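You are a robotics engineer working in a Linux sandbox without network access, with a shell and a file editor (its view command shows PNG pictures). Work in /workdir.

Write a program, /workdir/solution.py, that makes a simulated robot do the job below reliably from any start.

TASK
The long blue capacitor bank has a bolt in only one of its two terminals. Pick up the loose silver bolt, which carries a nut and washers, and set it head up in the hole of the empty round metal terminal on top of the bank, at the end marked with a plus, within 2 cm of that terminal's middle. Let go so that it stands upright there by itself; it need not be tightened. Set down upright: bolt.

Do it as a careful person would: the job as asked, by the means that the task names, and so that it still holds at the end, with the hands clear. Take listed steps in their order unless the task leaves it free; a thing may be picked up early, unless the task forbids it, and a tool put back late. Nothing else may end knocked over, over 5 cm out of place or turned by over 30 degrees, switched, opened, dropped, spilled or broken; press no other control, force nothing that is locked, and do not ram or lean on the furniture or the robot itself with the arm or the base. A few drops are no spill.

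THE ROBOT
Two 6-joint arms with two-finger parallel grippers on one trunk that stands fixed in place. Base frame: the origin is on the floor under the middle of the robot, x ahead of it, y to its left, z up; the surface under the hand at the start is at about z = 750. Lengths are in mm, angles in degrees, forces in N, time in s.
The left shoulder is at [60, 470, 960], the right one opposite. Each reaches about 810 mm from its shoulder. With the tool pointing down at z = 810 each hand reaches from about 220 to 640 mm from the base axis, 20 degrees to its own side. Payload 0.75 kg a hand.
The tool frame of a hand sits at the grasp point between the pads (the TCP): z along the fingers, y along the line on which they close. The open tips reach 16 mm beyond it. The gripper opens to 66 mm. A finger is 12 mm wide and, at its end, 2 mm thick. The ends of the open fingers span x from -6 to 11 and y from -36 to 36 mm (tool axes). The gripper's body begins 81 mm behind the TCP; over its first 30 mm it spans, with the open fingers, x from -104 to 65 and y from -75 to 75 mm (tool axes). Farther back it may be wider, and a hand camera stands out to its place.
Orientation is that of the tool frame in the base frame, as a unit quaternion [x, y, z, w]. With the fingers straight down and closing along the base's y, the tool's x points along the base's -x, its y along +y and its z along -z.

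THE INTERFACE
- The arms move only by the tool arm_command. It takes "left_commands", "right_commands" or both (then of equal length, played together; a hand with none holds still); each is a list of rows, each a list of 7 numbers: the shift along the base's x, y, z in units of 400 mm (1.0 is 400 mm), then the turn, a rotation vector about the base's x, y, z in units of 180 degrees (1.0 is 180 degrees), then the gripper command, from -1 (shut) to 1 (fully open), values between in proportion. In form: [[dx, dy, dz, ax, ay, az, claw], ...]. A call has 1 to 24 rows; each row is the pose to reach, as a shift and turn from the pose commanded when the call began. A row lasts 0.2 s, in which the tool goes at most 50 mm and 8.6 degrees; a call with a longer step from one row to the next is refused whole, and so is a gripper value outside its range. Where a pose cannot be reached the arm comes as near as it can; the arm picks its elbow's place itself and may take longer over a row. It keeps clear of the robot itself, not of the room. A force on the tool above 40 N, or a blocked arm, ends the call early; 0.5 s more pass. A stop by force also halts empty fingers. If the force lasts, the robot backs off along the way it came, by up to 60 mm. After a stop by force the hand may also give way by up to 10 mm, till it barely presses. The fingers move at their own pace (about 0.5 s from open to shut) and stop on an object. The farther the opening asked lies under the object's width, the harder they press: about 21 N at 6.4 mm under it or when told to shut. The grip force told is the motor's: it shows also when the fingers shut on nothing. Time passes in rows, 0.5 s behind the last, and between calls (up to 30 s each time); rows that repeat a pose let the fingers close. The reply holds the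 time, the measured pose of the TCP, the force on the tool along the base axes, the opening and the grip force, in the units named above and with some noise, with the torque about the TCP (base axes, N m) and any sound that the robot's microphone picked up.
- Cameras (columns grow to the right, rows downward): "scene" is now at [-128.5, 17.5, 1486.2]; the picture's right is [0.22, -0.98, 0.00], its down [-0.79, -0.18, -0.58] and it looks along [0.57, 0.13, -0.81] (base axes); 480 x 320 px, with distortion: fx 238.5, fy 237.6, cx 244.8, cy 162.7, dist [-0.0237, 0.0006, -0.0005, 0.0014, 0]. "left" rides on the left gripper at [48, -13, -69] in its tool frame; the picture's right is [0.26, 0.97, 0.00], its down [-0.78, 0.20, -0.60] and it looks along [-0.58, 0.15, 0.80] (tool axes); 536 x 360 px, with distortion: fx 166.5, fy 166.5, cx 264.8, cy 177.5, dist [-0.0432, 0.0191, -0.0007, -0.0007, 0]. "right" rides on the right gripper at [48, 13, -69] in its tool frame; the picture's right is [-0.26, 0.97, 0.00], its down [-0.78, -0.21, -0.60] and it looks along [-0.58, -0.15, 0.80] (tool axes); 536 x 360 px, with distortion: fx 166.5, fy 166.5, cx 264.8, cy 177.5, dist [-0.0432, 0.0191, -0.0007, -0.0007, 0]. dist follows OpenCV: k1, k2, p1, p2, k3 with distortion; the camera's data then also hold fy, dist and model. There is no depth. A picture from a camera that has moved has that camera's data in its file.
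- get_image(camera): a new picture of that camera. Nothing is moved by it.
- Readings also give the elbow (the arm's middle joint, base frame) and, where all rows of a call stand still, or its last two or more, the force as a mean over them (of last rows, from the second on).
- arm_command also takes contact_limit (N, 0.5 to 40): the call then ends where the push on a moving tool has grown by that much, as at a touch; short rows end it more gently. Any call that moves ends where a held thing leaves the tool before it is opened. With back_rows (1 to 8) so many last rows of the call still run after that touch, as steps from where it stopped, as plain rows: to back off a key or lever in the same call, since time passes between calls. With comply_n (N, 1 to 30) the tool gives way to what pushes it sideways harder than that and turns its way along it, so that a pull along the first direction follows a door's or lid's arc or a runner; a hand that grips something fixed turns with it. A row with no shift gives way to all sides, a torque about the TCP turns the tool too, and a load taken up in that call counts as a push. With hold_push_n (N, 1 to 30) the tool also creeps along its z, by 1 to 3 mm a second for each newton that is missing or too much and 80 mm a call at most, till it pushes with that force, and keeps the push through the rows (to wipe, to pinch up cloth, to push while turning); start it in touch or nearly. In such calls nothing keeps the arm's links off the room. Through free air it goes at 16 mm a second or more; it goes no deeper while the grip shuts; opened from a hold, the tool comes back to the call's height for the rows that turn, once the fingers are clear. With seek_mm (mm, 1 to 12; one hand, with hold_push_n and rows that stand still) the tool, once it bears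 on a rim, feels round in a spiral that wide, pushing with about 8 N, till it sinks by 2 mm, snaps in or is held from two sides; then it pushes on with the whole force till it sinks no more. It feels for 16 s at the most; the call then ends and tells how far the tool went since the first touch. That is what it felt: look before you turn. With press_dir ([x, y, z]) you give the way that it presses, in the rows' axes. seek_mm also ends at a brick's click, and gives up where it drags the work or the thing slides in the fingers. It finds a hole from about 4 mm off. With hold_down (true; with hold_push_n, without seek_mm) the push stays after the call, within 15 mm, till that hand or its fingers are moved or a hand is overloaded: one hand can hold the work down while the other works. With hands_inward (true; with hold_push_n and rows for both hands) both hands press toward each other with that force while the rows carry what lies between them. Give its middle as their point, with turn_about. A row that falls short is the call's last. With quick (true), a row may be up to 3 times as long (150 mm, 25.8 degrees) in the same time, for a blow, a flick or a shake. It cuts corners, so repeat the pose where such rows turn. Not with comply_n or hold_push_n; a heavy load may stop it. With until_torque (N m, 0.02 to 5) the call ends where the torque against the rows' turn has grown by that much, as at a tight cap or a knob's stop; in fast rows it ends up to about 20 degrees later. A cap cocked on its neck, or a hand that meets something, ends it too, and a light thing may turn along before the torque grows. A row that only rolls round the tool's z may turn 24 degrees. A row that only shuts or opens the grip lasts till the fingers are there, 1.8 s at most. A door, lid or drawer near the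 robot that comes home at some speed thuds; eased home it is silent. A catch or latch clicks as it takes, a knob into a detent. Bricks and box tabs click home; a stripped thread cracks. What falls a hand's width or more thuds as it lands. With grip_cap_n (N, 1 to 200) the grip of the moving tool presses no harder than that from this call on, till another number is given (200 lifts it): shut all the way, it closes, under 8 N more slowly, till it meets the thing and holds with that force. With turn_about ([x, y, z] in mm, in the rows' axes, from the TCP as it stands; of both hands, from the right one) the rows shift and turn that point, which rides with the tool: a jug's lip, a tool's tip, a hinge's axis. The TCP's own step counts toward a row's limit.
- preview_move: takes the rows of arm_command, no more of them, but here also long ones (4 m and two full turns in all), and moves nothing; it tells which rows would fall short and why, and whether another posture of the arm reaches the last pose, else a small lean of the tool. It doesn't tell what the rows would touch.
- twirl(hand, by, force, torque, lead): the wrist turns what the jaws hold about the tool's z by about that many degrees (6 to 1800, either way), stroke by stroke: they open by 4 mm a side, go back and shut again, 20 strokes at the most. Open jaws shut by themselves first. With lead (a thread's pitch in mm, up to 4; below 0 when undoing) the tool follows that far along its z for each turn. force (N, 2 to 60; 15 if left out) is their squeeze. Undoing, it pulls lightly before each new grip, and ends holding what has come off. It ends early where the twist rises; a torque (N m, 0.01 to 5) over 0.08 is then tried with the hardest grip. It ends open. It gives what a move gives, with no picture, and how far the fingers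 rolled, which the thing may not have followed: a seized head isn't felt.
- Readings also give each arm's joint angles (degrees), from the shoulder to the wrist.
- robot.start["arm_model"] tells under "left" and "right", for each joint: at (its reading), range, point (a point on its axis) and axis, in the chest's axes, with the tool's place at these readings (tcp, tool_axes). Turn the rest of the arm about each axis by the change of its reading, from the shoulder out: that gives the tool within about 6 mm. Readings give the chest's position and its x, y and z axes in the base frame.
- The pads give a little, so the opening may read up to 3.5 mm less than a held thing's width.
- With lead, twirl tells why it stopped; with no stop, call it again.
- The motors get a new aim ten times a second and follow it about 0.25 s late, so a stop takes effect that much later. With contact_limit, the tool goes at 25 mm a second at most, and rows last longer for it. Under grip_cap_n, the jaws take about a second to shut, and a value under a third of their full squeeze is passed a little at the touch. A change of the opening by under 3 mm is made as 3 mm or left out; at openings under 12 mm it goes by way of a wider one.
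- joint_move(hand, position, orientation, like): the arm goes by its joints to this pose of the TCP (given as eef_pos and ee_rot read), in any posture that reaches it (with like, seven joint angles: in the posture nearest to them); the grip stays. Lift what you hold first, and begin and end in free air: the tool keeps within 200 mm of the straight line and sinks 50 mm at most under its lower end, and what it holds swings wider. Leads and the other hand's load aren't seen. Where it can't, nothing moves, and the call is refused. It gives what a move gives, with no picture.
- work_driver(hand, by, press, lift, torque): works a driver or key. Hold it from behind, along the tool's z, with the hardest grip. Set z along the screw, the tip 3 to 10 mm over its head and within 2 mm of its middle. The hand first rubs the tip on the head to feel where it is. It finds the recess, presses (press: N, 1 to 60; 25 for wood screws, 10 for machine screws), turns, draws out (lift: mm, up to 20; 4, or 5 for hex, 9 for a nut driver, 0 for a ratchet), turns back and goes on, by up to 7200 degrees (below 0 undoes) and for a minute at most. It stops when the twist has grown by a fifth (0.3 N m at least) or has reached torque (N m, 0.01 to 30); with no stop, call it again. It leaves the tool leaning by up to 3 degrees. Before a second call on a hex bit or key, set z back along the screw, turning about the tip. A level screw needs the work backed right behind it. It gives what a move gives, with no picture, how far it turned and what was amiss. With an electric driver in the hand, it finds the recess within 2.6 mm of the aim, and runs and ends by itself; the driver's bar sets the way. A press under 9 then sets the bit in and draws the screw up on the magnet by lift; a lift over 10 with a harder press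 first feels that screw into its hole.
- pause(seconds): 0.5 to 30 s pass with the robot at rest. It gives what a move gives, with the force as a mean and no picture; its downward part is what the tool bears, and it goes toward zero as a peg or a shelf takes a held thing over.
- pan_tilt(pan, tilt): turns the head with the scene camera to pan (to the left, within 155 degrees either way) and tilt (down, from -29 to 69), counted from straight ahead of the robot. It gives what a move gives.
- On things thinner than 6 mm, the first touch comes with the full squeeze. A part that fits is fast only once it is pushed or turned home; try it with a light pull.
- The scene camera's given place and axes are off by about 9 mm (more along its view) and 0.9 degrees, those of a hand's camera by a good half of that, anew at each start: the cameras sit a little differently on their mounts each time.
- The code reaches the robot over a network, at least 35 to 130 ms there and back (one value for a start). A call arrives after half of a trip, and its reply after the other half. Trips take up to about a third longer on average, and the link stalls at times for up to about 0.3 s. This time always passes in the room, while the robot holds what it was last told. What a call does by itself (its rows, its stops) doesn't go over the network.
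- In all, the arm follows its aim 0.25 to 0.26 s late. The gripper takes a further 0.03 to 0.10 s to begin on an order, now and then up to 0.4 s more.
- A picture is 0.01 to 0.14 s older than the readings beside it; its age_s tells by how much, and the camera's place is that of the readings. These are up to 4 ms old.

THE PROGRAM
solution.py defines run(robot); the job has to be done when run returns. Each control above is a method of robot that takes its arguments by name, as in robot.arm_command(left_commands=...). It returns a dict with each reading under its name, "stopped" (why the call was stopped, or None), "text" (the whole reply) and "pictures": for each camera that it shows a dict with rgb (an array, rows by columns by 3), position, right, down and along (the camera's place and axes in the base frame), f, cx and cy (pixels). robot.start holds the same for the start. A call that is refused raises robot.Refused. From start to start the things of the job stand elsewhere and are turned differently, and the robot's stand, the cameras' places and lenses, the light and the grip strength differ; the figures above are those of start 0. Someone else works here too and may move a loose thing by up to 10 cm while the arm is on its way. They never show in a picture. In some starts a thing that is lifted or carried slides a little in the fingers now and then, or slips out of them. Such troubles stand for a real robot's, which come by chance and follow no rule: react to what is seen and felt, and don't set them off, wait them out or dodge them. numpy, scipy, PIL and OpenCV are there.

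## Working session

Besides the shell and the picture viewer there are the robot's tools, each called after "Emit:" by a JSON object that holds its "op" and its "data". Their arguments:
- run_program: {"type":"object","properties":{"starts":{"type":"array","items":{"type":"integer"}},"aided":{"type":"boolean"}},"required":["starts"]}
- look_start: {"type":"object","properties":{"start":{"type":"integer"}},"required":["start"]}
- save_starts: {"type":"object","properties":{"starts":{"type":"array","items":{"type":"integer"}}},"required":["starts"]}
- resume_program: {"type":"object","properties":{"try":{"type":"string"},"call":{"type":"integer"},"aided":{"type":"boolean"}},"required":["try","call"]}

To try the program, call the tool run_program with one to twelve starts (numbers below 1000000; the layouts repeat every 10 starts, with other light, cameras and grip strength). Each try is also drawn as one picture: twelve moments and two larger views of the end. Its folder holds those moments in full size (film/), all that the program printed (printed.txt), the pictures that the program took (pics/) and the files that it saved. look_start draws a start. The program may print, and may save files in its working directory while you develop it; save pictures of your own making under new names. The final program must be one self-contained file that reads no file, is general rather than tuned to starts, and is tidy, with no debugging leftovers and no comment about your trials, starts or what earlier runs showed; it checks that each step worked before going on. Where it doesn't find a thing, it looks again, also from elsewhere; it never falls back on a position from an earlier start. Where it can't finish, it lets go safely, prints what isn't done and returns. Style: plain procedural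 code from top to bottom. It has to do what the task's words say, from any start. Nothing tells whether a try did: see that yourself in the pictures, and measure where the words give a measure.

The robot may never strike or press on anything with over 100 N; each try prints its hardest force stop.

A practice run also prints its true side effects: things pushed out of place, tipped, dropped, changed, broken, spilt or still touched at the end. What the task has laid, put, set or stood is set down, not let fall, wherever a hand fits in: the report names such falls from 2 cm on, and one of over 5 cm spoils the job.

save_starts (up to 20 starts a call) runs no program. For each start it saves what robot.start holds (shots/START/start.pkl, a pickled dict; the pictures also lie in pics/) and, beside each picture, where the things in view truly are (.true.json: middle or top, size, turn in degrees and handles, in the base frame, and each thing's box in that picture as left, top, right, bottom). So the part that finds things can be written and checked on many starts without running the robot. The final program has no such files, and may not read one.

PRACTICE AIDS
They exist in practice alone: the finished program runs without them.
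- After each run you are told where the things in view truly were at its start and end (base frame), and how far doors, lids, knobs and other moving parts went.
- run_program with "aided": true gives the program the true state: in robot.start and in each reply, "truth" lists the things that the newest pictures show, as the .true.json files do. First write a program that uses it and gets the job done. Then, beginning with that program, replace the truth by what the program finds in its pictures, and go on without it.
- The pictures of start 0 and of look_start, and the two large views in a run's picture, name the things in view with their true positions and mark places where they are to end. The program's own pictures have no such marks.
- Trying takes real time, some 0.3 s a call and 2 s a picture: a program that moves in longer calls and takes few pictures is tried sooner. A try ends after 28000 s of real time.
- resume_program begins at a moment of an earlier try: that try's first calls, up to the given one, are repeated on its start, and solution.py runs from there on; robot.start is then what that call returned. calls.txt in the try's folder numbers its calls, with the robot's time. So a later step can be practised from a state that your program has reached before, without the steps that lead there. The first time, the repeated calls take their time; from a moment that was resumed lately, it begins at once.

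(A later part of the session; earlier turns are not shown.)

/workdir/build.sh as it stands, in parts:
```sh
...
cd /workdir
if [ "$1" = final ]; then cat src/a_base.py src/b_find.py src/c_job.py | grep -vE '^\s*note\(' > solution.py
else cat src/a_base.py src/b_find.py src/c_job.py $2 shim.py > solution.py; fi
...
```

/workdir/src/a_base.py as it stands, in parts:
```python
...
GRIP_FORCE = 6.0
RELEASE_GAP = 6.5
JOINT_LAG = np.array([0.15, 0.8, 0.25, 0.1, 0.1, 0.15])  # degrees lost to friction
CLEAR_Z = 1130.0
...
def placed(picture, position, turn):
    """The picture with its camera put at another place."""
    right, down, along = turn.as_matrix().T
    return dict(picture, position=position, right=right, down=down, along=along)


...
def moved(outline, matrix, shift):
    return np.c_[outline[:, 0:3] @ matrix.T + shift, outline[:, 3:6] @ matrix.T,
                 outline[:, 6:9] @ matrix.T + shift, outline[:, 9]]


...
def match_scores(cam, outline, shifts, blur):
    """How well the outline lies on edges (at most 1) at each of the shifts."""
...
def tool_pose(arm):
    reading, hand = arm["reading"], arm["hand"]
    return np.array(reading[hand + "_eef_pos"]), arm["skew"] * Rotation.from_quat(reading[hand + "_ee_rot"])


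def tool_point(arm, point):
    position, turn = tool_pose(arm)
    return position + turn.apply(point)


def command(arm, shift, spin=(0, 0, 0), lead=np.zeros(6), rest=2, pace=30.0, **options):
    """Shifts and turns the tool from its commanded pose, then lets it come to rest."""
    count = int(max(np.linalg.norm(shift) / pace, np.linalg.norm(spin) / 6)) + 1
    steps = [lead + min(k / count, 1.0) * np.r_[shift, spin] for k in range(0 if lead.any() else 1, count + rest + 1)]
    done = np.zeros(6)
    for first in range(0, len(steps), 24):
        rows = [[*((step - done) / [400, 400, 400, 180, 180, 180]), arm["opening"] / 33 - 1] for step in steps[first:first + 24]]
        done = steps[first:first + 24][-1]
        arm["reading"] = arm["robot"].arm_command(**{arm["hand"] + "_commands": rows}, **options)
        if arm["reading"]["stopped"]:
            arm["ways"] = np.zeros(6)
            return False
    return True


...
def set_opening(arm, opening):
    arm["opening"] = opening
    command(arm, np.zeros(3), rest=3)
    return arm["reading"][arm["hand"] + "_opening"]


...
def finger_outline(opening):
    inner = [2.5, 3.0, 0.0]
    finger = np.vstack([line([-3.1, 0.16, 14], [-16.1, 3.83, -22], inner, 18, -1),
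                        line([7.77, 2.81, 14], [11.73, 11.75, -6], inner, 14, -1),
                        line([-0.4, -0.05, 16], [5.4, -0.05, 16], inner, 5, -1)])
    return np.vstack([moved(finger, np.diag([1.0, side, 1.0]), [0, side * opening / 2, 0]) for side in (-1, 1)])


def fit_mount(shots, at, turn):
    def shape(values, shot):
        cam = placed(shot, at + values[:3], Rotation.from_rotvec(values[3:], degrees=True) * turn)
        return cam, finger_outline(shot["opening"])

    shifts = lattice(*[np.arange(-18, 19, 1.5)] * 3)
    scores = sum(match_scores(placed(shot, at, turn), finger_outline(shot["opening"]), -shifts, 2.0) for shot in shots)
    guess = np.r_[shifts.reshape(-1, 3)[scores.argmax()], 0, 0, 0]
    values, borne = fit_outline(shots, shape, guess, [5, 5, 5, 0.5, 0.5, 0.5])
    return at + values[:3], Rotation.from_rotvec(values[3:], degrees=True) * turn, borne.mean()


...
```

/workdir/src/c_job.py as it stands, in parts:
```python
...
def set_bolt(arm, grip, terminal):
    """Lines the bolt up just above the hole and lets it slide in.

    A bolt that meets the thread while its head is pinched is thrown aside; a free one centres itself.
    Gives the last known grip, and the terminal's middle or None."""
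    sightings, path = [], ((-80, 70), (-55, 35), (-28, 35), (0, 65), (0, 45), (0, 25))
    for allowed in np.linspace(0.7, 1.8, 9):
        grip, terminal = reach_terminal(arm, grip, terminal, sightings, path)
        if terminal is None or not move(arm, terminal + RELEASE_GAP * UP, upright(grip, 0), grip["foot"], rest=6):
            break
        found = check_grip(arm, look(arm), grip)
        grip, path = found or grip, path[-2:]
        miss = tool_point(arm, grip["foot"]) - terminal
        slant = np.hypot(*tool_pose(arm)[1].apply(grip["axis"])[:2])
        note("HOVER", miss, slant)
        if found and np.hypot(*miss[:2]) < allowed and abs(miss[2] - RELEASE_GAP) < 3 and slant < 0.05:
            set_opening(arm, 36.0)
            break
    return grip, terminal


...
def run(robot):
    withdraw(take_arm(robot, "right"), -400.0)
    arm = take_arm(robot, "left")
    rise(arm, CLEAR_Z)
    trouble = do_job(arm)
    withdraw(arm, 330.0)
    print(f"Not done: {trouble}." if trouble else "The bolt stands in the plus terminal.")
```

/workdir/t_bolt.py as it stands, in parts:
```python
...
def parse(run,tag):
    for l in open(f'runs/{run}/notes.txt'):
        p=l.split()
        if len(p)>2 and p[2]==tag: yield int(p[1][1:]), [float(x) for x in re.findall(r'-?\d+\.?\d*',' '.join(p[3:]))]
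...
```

```bash
cd /workdir && python - <<'EOF'
p='src/a_base.py'; s=open(p).read()
s=s.replace('RELEASE_GAP = 6.5\n','RELEASE_GAP = 7.5  # enough that the held bolt never meets the thread\n')
old=s[s.index('    count = int(max('):s.index('        arm["reading"] = arm["robot"].arm_command')]
new='''    count = int(max(np.linalg.norm(shift) / pace, np.linalg.norm(spin) / 6)) + 1
    shares = np.minimum(np.arange(0 if lead.any() else 1, count + rest + 1) / count, 1.0)
    steps = (lead + np.outer(shares, np.r_[shift, spin])) / [400, 400, 400, 180, 180, 180]
    done = np.zeros(6)
    for first in range(0, len(steps), 24):
        rows = [[*(step - done), arm["opening"] / 33 - 1] for step in steps[first:first + 24]]
        done = steps[first:first + 24][-1]
'''
s=s.replace(old,new)
s=s.replace('''    command(arm, np.zeros(3), rest=3)
    return arm["reading"][arm["hand"] + "_opening"]
''','''    command(arm, np.zeros(3), rest=3)
''')
open(p,'w').write(s)
p='src/c_job.py'; s=open(p).read()
s=s.replace('np.linspace(0.7, 1.8, 9)','np.linspace(0.9, 1.9, 9)').replace('abs(miss[2] - RELEASE_GAP) < 3','miss[2] < RELEASE_GAP + 2.5')
open(p,'w').write(s)
EOF
./build.sh final; awk 'length>118{print FILENAME": "FNR": "length}' solution.py; python -m pyflakes solution.py 2>&1 | head; python - <<'EOF'
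import ast,re
s=open('/workdir/solution.py').read(); t=ast.parse(s)
names=[n.name for n in t.body if isinstance(n,ast.FunctionDef)]+[x.id for n in t.body if isinstance(n,ast.Assign) for tg in n.targets for x in ast.walk(tg) if isinstance(x,ast.Name)]
print('used once:',[n for n in names if len(re.findall(r'\b'+n+r'\b',s))<2])
for f in [n for n in t.body if isinstance(n,ast.FunctionDef)]:
    st={x.id for x in ast.walk(f) if isinstance(x,ast.Name) and isinstance(x.ctx,ast.Store)}|{a.arg for a in f.args.args}
    ld={x.id for x in ast.walk(f) if isinstance(x,ast.Name) and isinstance(x.ctx,ast.Load)}
    if st-ld-{'_'}: print(f.name,st-ld)
EOF
python - <<'EOF'
import glob,re
n=0
for r in sorted(glob.glob('/workdir/runs/04[4-8]*')+glob.glob('/workdir/runs/05[39]*')):
    P=[]
    for l in open(r+'/notes.txt'):
        if 'GRIP' in l: break
        m=re.search(r'truth \[\[(\S+) (\S+) (\S+)\]',l)
        if m: P.append((float(m[1]),float(m[2])))
    n+=1
    if P and max(abs(p[0]-P[0][0])+abs(p[1]-P[0][1]) for p in P)>4: print('moved',r,P[0],P[-1])
print(n,'runs checked')
EOF
```

```text
solution.py: 269: 119
python3.13: No module named pyflakes
used once: []
withdraw {'turn'}
42 runs checked
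```

```bash
cd /workdir && python - <<'EOF'
p='src/c_job.py'; s=open(p).read()
s=s.replace('''    position, turn = tool_pose(arm)
    if (position[1] - side) * side < 0:''','''    if (tool_pose(arm)[0][1] - side) * side < 0:''')
s=s.replace('''    print(f"Not done: {trouble}." if trouble else "The bolt stands in the plus terminal.")''','''    print(f"The bolt is not set: {trouble}." if trouble else "The bolt stands in the plus terminal.")''')
open(p,'w').write(s)
p='src/a_base.py'; s=open(p).read()
s=s.replace('''    return np.vstack([moved(finger, np.diag([1.0, side, 1.0]), [0, side * opening / 2, 0]) for side in (-1, 1)])''','''    return np.vstack([moved(finger, np.diag([1, side, 1]), [0, side * opening / 2, 0]) for side in (-1, 1)])''')
s=s.replace('''    scores = sum(match_scores(placed(shot, at, turn), finger_outline(shot["opening"]), -shifts, 2.0) for shot in shots)
''','''    scores = sum(match_scores(placed(shot, at, turn), finger_outline(shot["opening"]), -shifts, 2.0)
                 for shot in shots)
''')
open(p,'w').write(s)
EOF
./build.sh final; cp -r src src_v5; tail -c 300 solution.py | od -c | tail -3; grep -n -B3 -A3 '^# -----' solution.py | grep -A4 -B3 -E "the bank$|the steps" ; sed -n '/^def set_bolt/,$p' solution.py
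```

```text
0000420   n   d   s       i   n       t   h   e       p   l   u   s    
0000440   t   e   r   m   i   n   a   l   .   "   )  \n
0000454
288-    return False
289-
290-
291:# ---------------------------------------------------------------- the bank
292-
293-def bank_ends(values):
294-    x, y, yaw = values
--
--
528-    return None
529-
530-
531:# ---------------------------------------------------------------- the steps of the job
532-
533-def rise(arm, height):
534-    position, turn = tool_pose(arm)
def set_bolt(arm, grip, terminal):
    """Lines the bolt up just above the hole and lets it slide in.

    A bolt that meets the thread while its head is pinched is thrown aside; a free one centres itself.
    Gives the last known grip, and the terminal's middle or None."""
    sightings, path = [], ((-80, 70), (-55, 35), (-28, 35), (0, 65), (0, 45), (0, 25))
    for allowed in np.linspace(0.9, 1.9, 9):
        grip, terminal = reach_terminal(arm, grip, terminal, sightings, path)
        if terminal is None or not move(arm, terminal + RELEASE_GAP * UP, upright(grip, 0), grip["foot"], rest=6):
            break
        found = check_grip(arm, look(arm), grip)
        grip, path = found or grip, path[-2:]
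        miss = tool_point(arm, grip["foot"]) - terminal
        slant = np.hypot(*tool_pose(arm)[1].apply(grip["axis"])[:2])
        if found and np.hypot(*miss[:2]) < allowed and miss[2] < RELEASE_GAP + 2.5 and slant < 0.05:
            set_opening(arm, 36.0)
            break
    return grip, terminal


def put_back(arm, grip, foot, heading):
    """Stands the held bolt where it was taken from."""
    rise(arm, TABLE_Z + 250)
    for gap in (200, 60, 35, 15):
        move(arm, foot + gap * UP, upright(grip, heading), grip["foot"])
        grip = check_grip(arm, look(arm), grip) or grip
    for _ in range(3):
        if move(arm, foot + UP, upright(grip, heading), grip["foot"], within=4.0):
            break
    set_opening(arm, 36.0)


def in_hole(foot, terminal):
    return foot is not None and np.hypot(*(foot - terminal)[:2]) < HOLE_RADIUS - 0.6


def bolt_on_terminal(arm, terminal):
    """Where the bolt's foot stands on the terminal, seen from the lifted hand, or None.

    The thread holds a seated bolt fast, so it counts as beside the hole only if all views agree."""
    turn, foot = tool_pose(arm)[1], None
    for side, gap in ((0, 30), (0, 60), (-30, 60)):
        move(arm, terminal + [0, side, FLANGE_HEIGHT + gap], turn)
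        view = look(arm)
        marks = bolt_near(view, terminal, 14)
        if marks:
            height, point = marks[0]
            foot = on_level(view, point, terminal[2] + height) - height * UP
        if in_hole(foot, terminal):
            break
    return foot


def do_job(arm):
    """Gives None when the bolt stands in the terminal, or else what went wrong."""
    if not calibrate_camera(arm):
        return "the hand camera could not be set up"
    terminal = standing = None
    for _ in range(5):
        if terminal is None:
            found = find_terminal(arm)
            if found is None:
                return "no bank with an empty terminal was found"
            terminal, ends = found
        taken = pick_bolt(arm, standing, bank_heading(ends)) if standing is not None else None
        taken = taken or fetch_bolt(arm, ends)
        if not taken:
            return "no standing bolt could be picked up"
        grip, stood = taken
        rise(arm, terminal[2] + 110)
        grip, terminal = set_bolt(arm, grip, terminal)
        standing = None
        if holding(arm):
            put_back(arm, grip, stood, bank_heading(ends))
        elif terminal is not None:
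            standing = bolt_on_terminal(arm, terminal)
            if in_hole(standing, terminal):
                return None
    return "the bolt would not go into the hole"


def run(robot):
    withdraw(take_arm(robot, "right"), -400.0)
    arm = take_arm(robot, "left")
    rise(arm, CLEAR_Z)
    trouble = do_job(arm)
    withdraw(arm, 330.0)
    print(f"The bolt is not set: {trouble}." if trouble else "The bolt stands in the plus terminal.")
```

```bash
cd /workdir && ls && wc -l solution.py && cat solution.py
```

```text
bank_dev.py
bfit.py
boltfit.py
build.sh
common.py
core.py
dev.py
edges.py
ev.py
exp.py
exp10.py
exp11.py
exp12.py
exp13.py
exp14.py
exp15.py
exp2.py
exp3.py
exp4.py
exp5.py
exp6.py
exp7.py
exp8.py
exp9.py
fba.pkl
fba.py
hb.pkl
hb.py
hb2.py
held.py
kin.py
lib.py
lib_old.py
ls_truth.py
m0.png
m1.png
mk.sh
nt.sh
nt2.sh
off.py
pics
rig.py
runs
see.py
shim.py
shots
sm.py
solution.py
src
src_v1
src_v2
src_v3
src_v4
src_v5
start0
t1.py
t_bolt.py
t_grip.py
t_head.py
t_head2.py
t_hov.py
t_rel.py
t_survey.py
t_tilt.py
t_truth.py
tfit.py
util.py
v1.py
v2.py
v3.py
v4.py
v5.py
v6.py
v7.py
x_fault.py
x_moved.py
x_release.py
x_table.py
z.png
z.py
z2.png
zoom.py
721 solution.py
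"""Sets the loose flange bolt head up in the empty terminal of the blue capacitor bank.

The head camera finds the bank. The left hand's camera finds the terminal and the bolt, and
measures both from several sides, because the arm's own readings are some degrees off. The
bolt is held by its flange behind the pads, where their ledges keep it from sliding out.
"""
import cv2
import numpy as np
from scipy.ndimage import maximum_filter
from scipy.optimize import least_squares, minimize
from scipy.spatial.transform import Rotation

UP = np.array([0.0, 0.0, 1.0])
TABLE_Z = 750.0
BANK_WIDTH, BANK_HEIGHT, TERMINAL_SPAN = 62.0, 135.0, 316.0
TERMINAL_HEIGHT, TERMINAL_RADIUS, HOLE_RADIUS = 143.0, 10.9, 4.1
WASHER_HEIGHT, WASHER_RADIUS, SPRING_RADIUS = 9.3, 13.8, 7.3
FLANGE_HEIGHT, FLANGE_RADIUS = 45.6, 8.85
CROWN_HEIGHT, HEX_RADIUS = 51.3, 6.27

GRIP_POINT = np.array([1.5, 0.0, 4.0])  # where the flange is held, in the tool's axes
GRIP_LEAN = 15.0  # keeps the gripper's body clear of the bank and of the robot's deck
GRIP_FORCE = 6.0
RELEASE_GAP = 7.5  # enough that the held bolt never meets the thread
JOINT_LAG = np.array([0.15, 0.8, 0.25, 0.1, 0.1, 0.15])  # degrees lost to friction
CLEAR_Z = 1130.0


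# ---------------------------------------------------------------- pictures

def project(cam, points):
    rel = np.asarray(points, float) - cam["position"]
    depth = np.maximum(rel @ cam["along"], 1.0)
    x, y = rel @ cam["right"] / depth, rel @ cam["down"] / depth
    k1, k2, p1, p2, k3 = cam["dist"]
    r2 = np.minimum(x * x + y * y, 4.0)
    radial = 1 + r2 * (k1 + r2 * (k2 + r2 * k3))
    u = x * radial + 2 * p1 * x * y + p2 * (r2 + 2 * x * x)
    v = y * radial + p1 * (r2 + 2 * y * y) + 2 * p2 * x * y
    return np.stack([cam["f"] * u + cam["cx"], cam["fy"] * v + cam["cy"]], -1)


def on_level(cam, points, height):
    """Where the camera's rays through the points meet a level plane."""
    rays = points - cam["position"]
    return cam["position"] + rays * (height - cam["position"][2]) / np.minimum(rays[..., 2:], -1e-3)


def pixel_rays(cam, pixels):
    matrix = np.array([[cam["f"], 0, cam["cx"]], [0, cam["fy"], cam["cy"]], [0, 0, 1]])
    flat = cv2.undistortPoints(np.array(pixels, float).reshape(-1, 1, 2), matrix, np.array(cam["dist"], float))
    return flat[:, 0] @ np.array([cam["right"], cam["down"]]) + cam["along"]


def placed(picture, position, turn):
    """The picture with its camera put at another place."""
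    right, down, along = turn.as_matrix().T
    return dict(picture, position=position, right=right, down=down, along=along)


def sample(image, pixels):
    flat = pixels.reshape(-1, 2).astype(np.float32)
    grid = np.pad(flat, ((0, -len(flat) % 1024), (0, 0))).reshape(-1, 1024, 2)
    values = cv2.remap(image, grid, None, cv2.INTER_LINEAR, borderMode=cv2.BORDER_CONSTANT)
    return values.reshape(grid.size // 2, -1)[:len(flat)].reshape(pixels.shape[:-1] + image.shape[2:])


def gradient(picture, blur):
    """At each pixel, the gradient of the colour that changes most there."""
    smooth = cv2.GaussianBlur(160 * (picture["rgb"].astype(np.float32) / 160) ** 0.7, (0, 0), blur)
    grads = np.stack([cv2.Scharr(smooth, cv2.CV_32F, 1, 0), cv2.Scharr(smooth, cv2.CV_32F, 0, 1)], -1) / 32
    strongest = (grads ** 2).sum(-1, keepdims=True).argmax(2)[:, :, None]
    return np.take_along_axis(grads, strongest, 2)[:, :, 0]


def lattice(*ranges):
    return np.stack(np.meshgrid(*ranges, indexing="ij"), -1).astype(float)


def tilted(angles):
    return Rotation.from_rotvec([angles[0], angles[1], 0.0], degrees=True)


# An outline is an array with one row for each of its points: the point, its tangent, a point on
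# its inner side, and 1 where that side is the brighter one, -1 where darker, 0 where either.

def arc(radius, height, count, sign, first=0.0, last=360.0):
    angle = np.radians(first + (np.arange(count) + 0.5) / count * (last - first))
    out = np.stack([np.cos(angle), np.sin(angle), 0 * angle], 1)
    return np.c_[radius * out + height * UP, np.cross(UP, out), radius * out / 2 + height * UP, np.full(count, sign)]


def line(first, last, inner, count, sign):
    first, last = np.array(first, float), np.array(last, float)
    rest = np.r_[(last - first) / np.linalg.norm(last - first), inner, sign]
    return np.c_[np.linspace(first, last, count), np.tile(rest, (count, 1))]


def moved(outline, matrix, shift):
    return np.c_[outline[:, 0:3] @ matrix.T + shift, outline[:, 3:6] @ matrix.T,
                 outline[:, 6:9] @ matrix.T + shift, outline[:, 9]]


def outline_pixels(cam, outline, shifts=0.0):
    """The outline's pixels, and their normals towards the inner side."""
    points = outline[:, 0:3] + shifts
    pixels = project(cam, points)
    run = project(cam, points + 0.1 * outline[:, 3:6]) - pixels
    normals = np.stack([-run[..., 1], run[..., 0]], -1) / (np.linalg.norm(run, axis=-1, keepdims=True) + 1e-9)
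    inward = project(cam, outline[:, 6:9] + shifts) - pixels
    return pixels, normals * np.sign((inward * normals).sum(-1, keepdims=True))


def match_scores(cam, outline, shifts, blur):
    """How well the outline lies on edges (at most 1) at each of the shifts."""
    grad = gradient(cam, blur)
    grad /= np.linalg.norm(grad, axis=2, keepdims=True) + 5 / blur
    flat = shifts.reshape(-1, 1, 3)
    scores = []
    for chunk in np.array_split(flat, 1 + len(flat) // 4000):
        pixels, normals = outline_pixels(cam, outline, chunk)
        across = (sample(grad, pixels) * normals).sum(-1)
        scores.append(np.where(outline[:, 9] == 0, np.abs(across), across * outline[:, 9]).mean(-1))
    return np.concatenate(scores).reshape(shifts.shape[:-1])


def nearest_edges(cam, grad, outline, reach):
    """The strongest edge across each point of the outline, its normal and a weight for it."""
    pixels, normals = outline_pixels(cam, outline)
    steps = np.arange(-reach, reach + 0.01, 0.25)
    found = sample(grad, pixels[:, None] + steps[:, None] * normals[:, None])
    across = (found * normals[:, None]).sum(-1)
    strength = np.where(outline[:, 9:] == 0, np.abs(across), np.maximum(across * outline[:, 9:], 0))
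    strength *= across ** 2 / ((found ** 2).sum(-1) + 1e-6)
    best, peak = strength.argmax(1), strength.max(1)
    crest = np.maximum(strength - 0.7 * peak[:, None], 0) * (np.abs(steps - steps[best][:, None]) < 1.6)
    offsets = (crest * steps).sum(1) / (crest.sum(1) + 1e-9)
    weights = peak / (peak + 8) * (best > 0) * (best < len(steps) - 1)
    return pixels + offsets[:, None] * normals, normals, weights


def fit_outline(shots, shape, guess, spread):
    """Fits shape(values, shot), a camera and an outline, to the edges in the shots.

    Gives the values, and for each point of the outlines whether an edge bears it out."""
    grads = [gradient(shot, 0.7) for shot in shots]
    values = guess = np.array(guess, float)

    def misses(trial, edges):
        parts = []
        for shot, (pixels, normals, _) in zip(shots, edges):
            cam, outline = shape(trial, shot)
            parts.append(((project(cam, outline[:, :3]) - pixels) * normals).sum(1))
        return np.concatenate(parts)

    for reach in (3.5, 2.5, 2.0, 2.0):
        edges = []
        for shot, grad in zip(shots, grads):
            cam, outline = shape(values, shot)
            edges.append(nearest_edges(cam, grad, outline, reach))
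        weights = np.concatenate([found[2] for found in edges])
        values = least_squares(lambda trial: np.r_[weights * misses(trial, edges), 0.3 * (trial - guess) / spread],
                               values, loss="cauchy", f_scale=0.15 * reach, max_nfev=20, ftol=1e-4).x
    return values, (np.abs(misses(values, edges)) < 0.7) & (weights > 0.25)


# ---------------------------------------------------------------- moving

def attitude(heading, lean):
    """Tool pointing down, its fingers swung by lean degrees towards the heading."""
    return Rotation.from_euler("yz", [180 - lean, heading], degrees=True)


def tool_pose(arm):
    reading, hand = arm["reading"], arm["hand"]
    return np.array(reading[hand + "_eef_pos"]), arm["skew"] * Rotation.from_quat(reading[hand + "_ee_rot"])


def tool_point(arm, point):
    position, turn = tool_pose(arm)
    return position + turn.apply(point)


def command(arm, shift, spin=(0, 0, 0), lead=np.zeros(6), rest=2, pace=30.0, **options):
    """Shifts and turns the tool from its commanded pose, then lets it come to rest."""
    count = int(max(np.linalg.norm(shift) / pace, np.linalg.norm(spin) / 6)) + 1
    shares = np.minimum(np.arange(0 if lead.any() else 1, count + rest + 1) / count, 1.0)
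    steps = (lead + np.outer(shares, np.r_[shift, spin])) / [400, 400, 400, 180, 180, 180]
    done = np.zeros(6)
    for first in range(0, len(steps), 24):
        rows = [[*(step - done), arm["opening"] / 33 - 1] for step in steps[first:first + 24]]
        done = steps[first:first + 24][-1]
        arm["reading"] = arm["robot"].arm_command(**{arm["hand"] + "_commands": rows}, **options)
        if arm["reading"]["stopped"]:
            arm["ways"] = np.zeros(6)
            return False
    return True


def jacobian(arm):
    """The TCP's shift (mm) and turn (degrees) for one degree of each joint, as columns."""
    model, reading = arm["model"], arm["reading"]
    changes = np.array(reading[arm["hand"] + "_joint angles"]) - model["at"]
    turn, shift, joints = Rotation.from_matrix(np.transpose(reading["chest axes"])), np.zeros(3), []
    for axis, point, change in zip(model["axis"], model["point"], changes):
        if np.any(axis):
            axis, point = turn.apply(axis), turn.apply(point) + shift
            step = Rotation.from_rotvec(change * axis, degrees=True)
            turn, shift = step * turn, step.apply(shift - point) + point
            joints.append((axis, point))
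    tcp = turn.apply(model["tcp"]) + shift
    return np.array([np.r_[np.radians(np.cross(axis, tcp - point)), axis] for axis, point in joints]).T


def move(arm, place, turn, point=GRIP_POINT, within=35.0, **options):
    """Takes a point of the tool to the place, with the tool turned as given. Tells whether it got there.

    A joint that reverses is first sent through the lag that its friction causes."""
    position, now = tool_pose(arm)
    spin = arm["skew"].inv().apply((turn * now.inv()).as_rotvec(degrees=True))
    step = np.r_[place - turn.apply(point) - position, spin]
    columns = jacobian(arm)
    changes = np.linalg.lstsq(columns, step, rcond=None)[0]
    ways = np.where(np.abs(changes) > JOINT_LAG / 2, np.sign(changes), arm["ways"])
    lead = columns @ ((ways - arm["ways"]) * JOINT_LAG)
    arm["ways"] = ways
    free = command(arm, step[:3], step[3:], lead=lead, **options)
    return free and np.linalg.norm(tool_point(arm, point) - place) < within


def set_opening(arm, opening):
    arm["opening"] = opening
    command(arm, np.zeros(3), rest=3)


def look(arm):
    picture = arm["robot"].get_image(camera=arm["hand"])["pictures"][arm["hand"]]
    position, turn = tool_pose(arm)
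    view = placed(picture, position + turn.apply(arm["camera_at"]), turn * arm["camera_turn"])
    return dict(view, opening=arm["reading"][arm["hand"] + "_opening"])


def take_arm(robot, hand):
    arm = {"robot": robot, "hand": hand, "reading": robot.start, "opening": 66.0, "skew": Rotation.identity(),
           "model": robot.start["arm_model"][hand], "ways": np.zeros(6)}
    picture = robot.start["pictures"][hand]
    position, turn = tool_pose(arm)
    arm["camera_at"] = turn.inv().apply(picture["position"] - position)
    arm["camera_turn"] = turn.inv() * Rotation.from_matrix(np.c_[picture["right"], picture["down"], picture["along"]])
    return arm


# ---------------------------------------------------------------- the hand camera's mount

def finger_outline(opening):
    inner = [2.5, 3.0, 0.0]
    finger = np.vstack([line([-3.1, 0.16, 14], [-16.1, 3.83, -22], inner, 18, -1),
                        line([7.77, 2.81, 14], [11.73, 11.75, -6], inner, 14, -1),
                        line([-0.4, -0.05, 16], [5.4, -0.05, 16], inner, 5, -1)])
    return np.vstack([moved(finger, np.diag([1, side, 1]), [0, side * opening / 2, 0]) for side in (-1, 1)])


def fit_mount(shots, at, turn):
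    def shape(values, shot):
        cam = placed(shot, at + values[:3], Rotation.from_rotvec(values[3:], degrees=True) * turn)
        return cam, finger_outline(shot["opening"])

    shifts = lattice(*[np.arange(-18, 19, 1.5)] * 3)
    scores = sum(match_scores(placed(shot, at, turn), finger_outline(shot["opening"]), -shifts, 2.0)
                 for shot in shots)
    guess = np.r_[shifts.reshape(-1, 3)[scores.argmax()], 0, 0, 0]
    values, borne = fit_outline(shots, shape, guess, [5, 5, 5, 0.5, 0.5, 0.5])
    return at + values[:3], Rotation.from_rotvec(values[3:], degrees=True) * turn, borne.mean()


def calibrate_camera(arm):
    """Finds where the camera truly sits, from the fingers' outline against the room."""
    for heading, lean in ((-20, 55), (0, 45), (-35, 35)):
        move(arm, np.array([430.0, 120.0, 1090.0]), attitude(heading, lean))
        shots = []
        for opening in (40.0, 66.0):
            set_opening(arm, opening)
            shots.append(look(arm))
        at, turn, support = fit_mount(shots, arm["camera_at"], arm["camera_turn"])
        if support > 0.75:
            arm["camera_at"], arm["camera_turn"] = at, turn
            return True
    return False


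# ---------------------------------------------------------------- the bank

def bank_ends(values):
    x, y, yaw = values
    half = TERMINAL_SPAN / 2 * np.array([np.cos(np.radians(yaw)), np.sin(np.radians(yaw)), 0])
    return np.array([x, y, TABLE_Z]) + np.outer([-1, 1], half)


def bank_in(picture):
    """The places on the table under the bank's terminals, and how well it covers a blue patch."""
    red, green, blue = np.moveaxis(cv2.GaussianBlur(picture["rgb"].astype(np.float32), (0, 0), 0.8), 2, 0)
    mask = (((blue - red) / (blue + red + 15) > 0.3) & (blue > green)).astype(np.uint8)
    _, labels, stats, _ = cv2.connectedComponentsWithStats(cv2.morphologyEx(mask, cv2.MORPH_CLOSE, np.ones((5, 5))))
    ring = arc(BANK_WIDTH / 2, 0.0, 12, 0)[:, :3]
    cell = np.vstack([ring, ring + BANK_HEIGHT * UP])
< truncated lines 390-465 >
...])


def head_near(view, place, radius):
    """The middle of the top of the bolt's head, and the share of its rim that is borne out."""
    span, yaws = np.arange(-radius, radius + 0.1, 0.6), np.arange(0, 60, 10)
    places = (place + lattice(span, span, [0.0])).reshape(-1, 3)
    flange = facing(view, place, FLANGE)
    scores = np.array([match_scores(view, np.vstack([hexagon(yaw), flange[::2]]), places, 0.8) for yaw in yaws])
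    turn, spot = np.unravel_index(scores.argmax(), scores.shape)

    def shape(values, shot):
        return shot, moved(np.vstack([hexagon(values[3]), flange]), np.eye(3), values[:3])

    values, borne = fit_outline([view], shape, np.r_[places[spot], yaws[turn]], [8, 8, 1.5, 20])
    return values[:3], borne[:24].mean() * (scores.max() > 0.5)


def terminal_near(view, place, radius, share):
    """The middle of the empty terminal, if that share of its rim and hole is borne out, or None."""
    middle, borne = disc_near(view, TERMINAL, place, radius, (-8, 0, 8))
    return middle if borne.mean() > share else None


def bolt_near(view, foot, radius):
    """The marks of the standing bolt: its washer and head with their heights, as far as seen."""
    span = np.arange(-radius, radius + 0.1, 1.0)
    places = foot + lattice(span, span, [-8, 0, 8])
    scores = match_scores(view, facing(view, foot, WASHER)[::2], places + WASHER_HEIGHT * UP, 1.0)
    scores += maximum_filter(match_scores(view, facing(view, foot, HEAD), places + CROWN_HEIGHT * UP, 0.8), (7, 7, 1))
    best = places.reshape(-1, 3)[scores.argmax()]
    washer, borne = disc_near(view, WASHER, best + WASHER_HEIGHT * UP, 2)
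    head, support = head_near(view, best + CROWN_HEIGHT * UP, 6)
    marks = []
    if borne.mean() > 0.55 and abs(washer[2] - WASHER_HEIGHT - foot[2]) < 22:
        marks.append((WASHER_HEIGHT, washer))
    if support > 0.65:
        marks.append((CROWN_HEIGHT, head))
    return marks


def bolts_in(view, places):
    """Those of a grid of places on which a bolt seems to stand, the likeliest first."""
    head = np.vstack([arc(HEX_RADIUS + 0.35, CROWN_HEIGHT, 12, 1), arc(FLANGE_RADIUS, FLANGE_HEIGHT, 12, 0)])
    scores = match_scores(view, arc(WASHER_RADIUS, WASHER_HEIGHT, 24, 0), places, 0.8)
    scores += maximum_filter(match_scores(view, head, places, 0.8), 5)
    peaks = (scores == maximum_filter(scores, 31)) & (scores > 0.78)
    return places[peaks][np.argsort(-scores[peaks])]


# ---------------------------------------------------------------- measuring from several sides

def sighting(arm, marks):
    """Keeps points seen at known heights over a place, in the tool's axes, with the tool's read pose."""
    position, turn = tool_pose(arm)
    return {"position": position, "turn": arm["skew"].inv() * turn, "skew": arm["skew"],
            "marks": [(height, turn.inv().apply(point - position)) for height, point in marks]}


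def ray_misses(miss, ray, sideways, lengthways):
    """A miss at the end of a camera's ray, in units of what is to be expected across and along it."""
    reach = np.linalg.norm(ray)
    along = miss @ ray / reach
    return np.r_[(miss - along * ray / reach) / sideways, along / lengthways] / reach


def triangulate(arm, sightings, guess, doubt):
    """The place that the sightings agree on, or None.

    Also corrects the tool's read attitude, which is in doubt by so many degrees. The play in the
    joints lets the read position drift a little from each sighting to the next."""
    prior = sightings[0]["skew"].as_rotvec(degrees=True)

    def misses(values):
        skew = Rotation.from_rotvec(values[3:6], degrees=True)
        drifts = np.r_[values[6:], 0, 0, 0].reshape(-1, 3)
        parts = [(values[3:6] - prior) / doubt, np.diff(drifts, axis=0).ravel() / 0.4]
        for seen, drift in zip(sightings, drifts):
            for height, point in seen["marks"]:
                miss = (skew * seen["turn"]).inv().apply(values[:3] + height * UP + drift - seen["position"]) - point
                parts.append(ray_misses(miss, point - arm["camera_at"], 0.002, 0.025))
        return np.concatenate(parts)

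    fit = least_squares(misses, np.r_[guess, prior, np.zeros(3 * len(sightings) - 3)], loss="soft_l1")
    if np.abs(fit.fun).max() > 10:
        return None
    arm["skew"] = Rotation.from_rotvec(fit.x[3:6], degrees=True)
    return fit.x[:3]


# ---------------------------------------------------------------- the bolt in the hand

def make_grip(flange, axis):
    """A grip tells where the bolt's flange, upward axis and foot are in the tool's axes."""
    return {"flange": flange, "axis": axis, "foot": flange - FLANGE_HEIGHT * axis}


def upright(grip, heading):
    """The tool's attitude that holds the bolt upright."""
    return Rotation.align_vectors([UP], [attitude(heading, 0).apply(grip["axis"])])[0] * attitude(heading, 0)


def holding(arm):
    return arm["opening"] == 0 and arm["reading"][arm["hand"] + "_opening"] > 6


def fit_grip(arm, view, grip):
    """The grip that the view shows near the given one, and the share of the washer's rim that bears it out."""
    level = Rotation.align_vectors([UP], [grip["axis"]])[0]
    view = placed(view, level.apply(arm["camera_at"] - grip["flange"]), level * arm["camera_turn"])

    # The fingers taper behind the pads, so the opening tells how deep the flange sits.
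    openings = [12.4, 13.8, 14.4, 15.0, 15.5, 17.0]
    depth = np.interp(view["opening"], openings, [-4.6, -0.2, 2.3, 4.2, 5.0, 9.2])
    doubt = np.interp(view["opening"], openings, [1.5, 0.6, 0.6, 0.6, 0.6, 4.0])

    spots = level.apply(lattice(np.arange(-6, 8, 0.2), [0], [depth]).reshape(-1, 3) - grip["flange"])
    scores = match_scores(view, facing(view, np.zeros(3), SHADED_FLANGE), spots, 0.8)
    washer, borne = disc_near(view, WASHER, (WASHER_HEIGHT - FLANGE_HEIGHT) * UP, 10)
    marks = [(WASHER_HEIGHT, washer, 0.0015)]
    if scores.max() > 0.47:
        marks.append((FLANGE_HEIGHT, spots[scores.argmax()], 0.003))

    def misses(values):
        flange = grip["flange"] + level.inv().apply(values[:3])
        parts = [(flange - [grip["flange"][0], 0, depth]) / [1.5, 0.3, doubt]]
        for height, point, spread in marks:
            miss = values[:3] + tilted(values[3:]).apply((height - FLANGE_HEIGHT) * UP) - point
            parts.append(ray_misses(miss, point - view["position"], spread, 0.03))
        return np.concatenate(parts)

    values = least_squares(misses, np.zeros(5), loss="soft_l1").x
    axis = (level.inv() * tilted(values[3:])).apply(UP)
    return make_grip(grip["flange"] + level.inv().apply(values[:3]), axis), borne.mean()


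def check_grip(arm, view, grip):
    """The grip as it is now, also after the bolt has slid or swung in the fingers, or None."""
    if not holding(arm):
        return None
    for swing in (0, 15, -15, 30, 45):
        axis = Rotation.from_euler("y", swing, degrees=True).apply(grip["axis"])
        found, support = fit_grip(arm, view, make_grip(grip["flange"], axis))
        if np.linalg.norm(found["axis"] - axis) > 0.08:
            found, support = fit_grip(arm, view, found)
        if support > 0.5:
            return found
    return None


# ---------------------------------------------------------------- the steps of the job

def rise(arm, height):
    position, turn = tool_pose(arm)
    if position[2] < height - 10:
        move(arm, np.r_[position[:2], height], turn, np.zeros(3))


def withdraw(arm, side):
    """Takes the hand up and out to its own side."""
    rise(arm, CLEAR_Z)
    if (tool_pose(arm)[0][1] - side) * side < 0:
        move(arm, np.array([360.0, side, CLEAR_Z]), attitude(0, GRIP_LEAN * holding(arm)), np.zeros(3))


def find_terminal(arm):
    """The middle of the top of the terminal that holds no bolt, and the bank's ends, or None."""
    ends = find_bank(arm)
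    if ends is None:
        return None
    for offset in ([-10, 0, 130], [-25, 25, 150], [0, -25, 120]):
        for end in ends + TERMINAL_HEIGHT * UP:
            move(arm, end + offset, attitude(0, GRIP_LEAN))
            view = look(arm)
            middle = terminal_near(view, end, 55, 0.82)
            if middle is not None:
                terminal = on_level(view, middle, end[2])
                return terminal, ends + terminal - end
    return None


def reach_bolt(arm, foot, turn):
    """Brings the open fingers round the bolt's flange. Gives the place of its foot, or None."""
    set_opening(arm, 36.0)
    sightings, level = [], foot[2]
    for side, gap in ((70, 115), (55, 65), (28, 60), (0, 80), (0, 55), (0, 35)):
        if not move(arm, foot + turn.apply([0, side, 0]) + (FLANGE_HEIGHT + gap) * UP, turn):
            return None
        marks = bolt_near(look(arm), foot, 10 if sightings else 25)
        if marks:
            sightings.append(sighting(arm, marks))
            foot = triangulate(arm, sightings, foot, 3.0)
        if not sightings or foot is None or abs(foot[2] - level) > 25 or not (marks or side):
            return None
    arm["opening"] = 30.0
    for gap in (17, 0):
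        if not move(arm, foot + (FLANGE_HEIGHT + gap) * UP, turn, within=7.0):
            return None
    return foot


def pick_bolt(arm, foot, heading):
    """Takes the standing bolt. Gives the grip and where it stood, or None."""
    turn = attitude(heading, GRIP_LEAN)
    foot = reach_bolt(arm, foot, turn)
    if foot is None:
        return None
    arm["opening"] = 0.0
    command(arm, np.zeros(3), rest=7, grip_cap_n=GRIP_FORCE)
    position, now = tool_pose(arm)
    expected = make_grip(now.inv().apply(foot + FLANGE_HEIGHT * UP - position), now.inv().apply(UP))
    grip, support = fit_grip(arm, look(arm), expected)
    if not holding(arm) or support < 0.3:
        set_opening(arm, 36.0)
        return None
    move(arm, foot + 40 * UP, turn, grip["foot"], pace=10.0)
    return grip, foot


def fetch_bolt(arm, ends):
    """Searches the table in front of the bank for the bolt and picks it up."""
    heading = bank_heading(ends)
    places = before_bank(ends, lattice(np.arange(-220, -40, 1.5), np.arange(-220, 220, 1.5), [0])[:, :, 0])
    for back, side in ((90, 0), (140, 60), (130, -30), (90, 130), (60, 30), (110, 0)):
        rise(arm, TABLE_Z + 250)
        move(arm, before_bank(ends, np.array([-back, side, 250])), attitude(heading, 0))
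        for foot in bolts_in(look(arm), places)[:2]:
            taken = pick_bolt(arm, foot, heading)
            if taken:
                return taken
            rise(arm, TABLE_Z + 250)
    return None


def reach_terminal(arm, grip, terminal, sightings, path):
    """Carries the bolt along a path beside and above the terminal, measuring both on the way.

    Gives the last known grip, and the terminal's middle or None."""
    for side, gap in path:
        if not move(arm, terminal + [0, side, gap], upright(grip, 0), grip["foot"]) or not holding(arm):
            return grip, None
        view = look(arm)
        found = check_grip(arm, view, grip)
        grip = found or grip
        middle = terminal_near(view, terminal, 10 if sightings else 30, 0.45)
        if middle is not None:
            sightings.append(sighting(arm, [(0.0, middle)]))
            terminal = triangulate(arm, sightings, terminal, 1.2)
        if terminal is None or (side == 0 and len(sightings) < 2):
            return grip, None
    return grip, terminal if found else None


def set_bolt(arm, grip, terminal):
    """Lines the bolt up just above the hole and lets it slide in.

    A bolt that meets the thread while its head is pinched is thrown aside; a free one centres itself.
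    Gives the last known grip, and the terminal's middle or None."""
    sightings, path = [], ((-80, 70), (-55, 35), (-28, 35), (0, 65), (0, 45), (0, 25))
    for allowed in np.linspace(0.9, 1.9, 9):
        grip, terminal = reach_terminal(arm, grip, terminal, sightings, path)
        if terminal is None or not move(arm, terminal + RELEASE_GAP * UP, upright(grip, 0), grip["foot"], rest=6):
            break
        found = check_grip(arm, look(arm), grip)
        grip, path = found or grip, path[-2:]
        miss = tool_point(arm, grip["foot"]) - terminal
        slant = np.hypot(*tool_pose(arm)[1].apply(grip["axis"])[:2])
        if found and np.hypot(*miss[:2]) < allowed and miss[2] < RELEASE_GAP + 2.5 and slant < 0.05:
            set_opening(arm, 36.0)
            break
    return grip, terminal


def put_back(arm, grip, foot, heading):
    """Stands the held bolt where it was taken from."""
    rise(arm, TABLE_Z + 250)
    for gap in (200, 60, 35, 15):
        move(arm, foot + gap * UP, upright(grip, heading), grip["foot"])
        grip = check_grip(arm, look(arm), grip) or grip
    for _ in range(3):
        if move(arm, foot + UP, upright(grip, heading), grip["foot"], within=4.0):
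            break
    set_opening(arm, 36.0)


def in_hole(foot, terminal):
    return foot is not None and np.hypot(*(foot - terminal)[:2]) < HOLE_RADIUS - 0.6


def bolt_on_terminal(arm, terminal):
    """Where the bolt's foot stands on the terminal, seen from the lifted hand, or None.

    The thread holds a seated bolt fast, so it counts as beside the hole only if all views agree."""
    turn, foot = tool_pose(arm)[1], None
    for side, gap in ((0, 30), (0, 60), (-30, 60)):
        move(arm, terminal + [0, side, FLANGE_HEIGHT + gap], turn)
        view = look(arm)
        marks = bolt_near(view, terminal, 14)
        if marks:
            height, point = marks[0]
            foot = on_level(view, point, terminal[2] + height) - height * UP
        if in_hole(foot, terminal):
            break
    return foot


def do_job(arm):
    """Gives None when the bolt stands in the terminal, or else what went wrong."""
    if not calibrate_camera(arm):
        return "the hand camera could not be set up"
    terminal = standing = None
    for _ in range(5):
        if terminal is None:
            found = find_terminal(arm)
            if found is None:
                return "no bank with an empty terminal was found"
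            terminal, ends = found
        taken = pick_bolt(arm, standing, bank_heading(ends)) if standing is not None else None
        taken = taken or fetch_bolt(arm, ends)
        if not taken:
            return "no standing bolt could be picked up"
        grip, stood = taken
        rise(arm, terminal[2] + 110)
        grip, terminal = set_bolt(arm, grip, terminal)
        standing = None
        if holding(arm):
            put_back(arm, grip, stood, bank_heading(ends))
        elif terminal is not None:
            standing = bolt_on_terminal(arm, terminal)
            if in_hole(standing, terminal):
                return None
    return "the bolt would not go into the hole"


def run(robot):
    withdraw(take_arm(robot, "right"), -400.0)
    arm = take_arm(robot, "left")
    rise(arm, CLEAR_Z)
    trouble = do_job(arm)
    withdraw(arm, 330.0)
    print(f"The bolt is not set: {trouble}." if trouble else "The bolt stands in the plus terminal.")
```

```bash
cd /workdir && sed -n 285,385p solution.py
```

```text
        if support > 0.75:
            arm["camera_at"], arm["camera_turn"] = at, turn
            return True
    return False


# ---------------------------------------------------------------- the bank

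def bank_ends(values):
    x, y, yaw = values
    half = TERMINAL_SPAN / 2 * np.array([np.cos(np.radians(yaw)), np.sin(np.radians(yaw)), 0])
    return np.array([x, y, TABLE_Z]) + np.outer([-1, 1], half)


def bank_in(picture):
    """The places on the table under the bank's terminals, and how well it covers a blue patch."""
    red, green, blue = np.moveaxis(cv2.GaussianBlur(picture["rgb"].astype(np.float32), (0, 0), 0.8), 2, 0)
    mask = (((blue - red) / (blue + red + 15) > 0.3) & (blue > green)).astype(np.uint8)
    _, labels, stats, _ = cv2.connectedComponentsWithStats(cv2.morphologyEx(mask, cv2.MORPH_CLOSE, np.ones((5, 5))))
    ring = arc(BANK_WIDTH / 2, 0.0, 12, 0)[:, :3]
    cell = np.vstack([ring, ring + BANK_HEIGHT * UP])

    def misfit(values, patch):
        corners = project(picture, (bank_ends(values)[:, None] + cell).reshape(-1, 3))
        hull = cv2.convexHull((16 * corners).astype(np.int32))
        shape = cv2.fillConvexPoly(np.zeros(patch.shape, np.uint8), hull, 255, cv2.LINE_AA, 4) / 255
        common = shape[patch].sum()
        return 1 - common / (shape.sum() + patch.sum() - common)

    ends, cover = None, 0.0
    for label in 1 + np.argsort(-stats[1:, cv2.CC_STAT_AREA])[:3]:
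        patch = labels == label
        rays = pixel_rays(picture, np.argwhere(patch)[:, ::-1])
        middle = on_level(picture, picture["position"] + rays, TABLE_Z + BANK_HEIGHT / 2).mean(0)
        guess = min((np.r_[middle[:2], yaw] for yaw in range(0, 180, 15)), key=lambda values: misfit(values, patch))
        simplex = guess + np.vstack([np.zeros(3), np.diag([15, 15, 6])])
        fit = minimize(misfit, guess, (patch,), "Nelder-Mead", options={"initial_simplex": simplex, "xatol": 0.5})
        if 1 - fit.fun > cover:
            ends, cover = bank_ends(fit.x), 1 - fit.fun
    return ends, cover


def find_bank(arm):
    """The places on the table under the bank's terminals, the left one first, or None."""
    robot = arm["robot"]
    withdraw(arm, 400.0)
    for gaze in (None, (0, 55), (30, 50), (-30, 50), (0, 35)):
        if gaze:
            robot.pan_tilt(pan=gaze[0], tilt=gaze[1])
        ends, cover = bank_in(robot.get_image(camera="scene")["pictures"]["scene"])
        if cover > 0.55:
            return ends[np.argsort(-ends[:, 1])]
    return None


def bank_heading(ends):
    """The direction across the bank, away from the robot."""
    along = ends[0] - ends[1]
    return np.degrees(np.arctan(-along[0] / along[1]))


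def before_bank(ends, offsets):
    """Places on the table, given across and along the bank from its middle."""
    return ends.mean(0) + offsets @ Rotation.from_euler("z", bank_heading(ends), degrees=True).as_matrix().T


# ---------------------------------------------------------------- round parts

WASHER = np.vstack([arc(WASHER_RADIUS, 0.0, 16, 0, 60, 140), arc(WASHER_RADIUS, 0.0, 16, 0, -140, -60),
                    arc(WASHER_RADIUS, -0.8, 18, 0, -60, 60), arc(SPRING_RADIUS, 0.7, 10, -1, -70, 70)])
FLANGE = np.vstack([arc(FLANGE_RADIUS, FLANGE_HEIGHT - CROWN_HEIGHT, 12, 0, 20, 110),
                    arc(FLANGE_RADIUS, FLANGE_HEIGHT - CROWN_HEIGHT, 12, 0, -110, -20)])
SHADED_FLANGE = np.vstack([arc(FLANGE_RADIUS, 0.0, 10, -1, 22, 70), arc(FLANGE_RADIUS, 0.0, 10, -1, -70, -22)])
HEAD = np.vstack([arc(HEX_RADIUS + 0.35, 0.0, 18, 1), FLANGE[::2]])
TERMINAL = np.vstack([arc(TERMINAL_RADIUS, 0.0, 48, 1), arc(HOLE_RADIUS, 0.0, 12, -1, 90, 270)])


def hexagon(yaw):
    """The rim of the head's top, with a corner towards the yaw."""
    side = line([HEX_RADIUS, -2.2, 0], [HEX_RADIUS, 2.2, 0], [0, 0, 0], 4, 1)
    turns = Rotation.from_euler("z", yaw + np.arange(30, 360, 60)[:, None], degrees=True)
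    return np.vstack([moved(side, matrix, 0.0) for matrix in turns.as_matrix()])


def facing(view, place, outline):
    """The outline, turned about the vertical so that its x points to the camera."""
    towards = view["position"] - place
    return moved(outline, Rotation.from_euler("z", np.arctan2(towards[1], towards[0])).as_matrix(), 0.0)


def disc_near(view, outline, place, radius, heights=(0.0,)):
    """The middle of a level round part, and which points of its outline are borne out."""
    span = np.arange(-radius, radius + 0.1, 1.0)
    places = (place + lattice(span, span, heights)).reshape(-1, 3)
    outline = facing(view, place, outline)
    guess = places[match_scores(view, outline[::2], places, 1.0).argmax()]
    return fit_outline([view], lambda values, shot: (shot, moved(outline, np.eye(3), values)), guess, [8, 8, 8])


def head_near(view, place, radius):
    """The middle of the top of the bolt's head, and the share of its rim that is borne out."""
```

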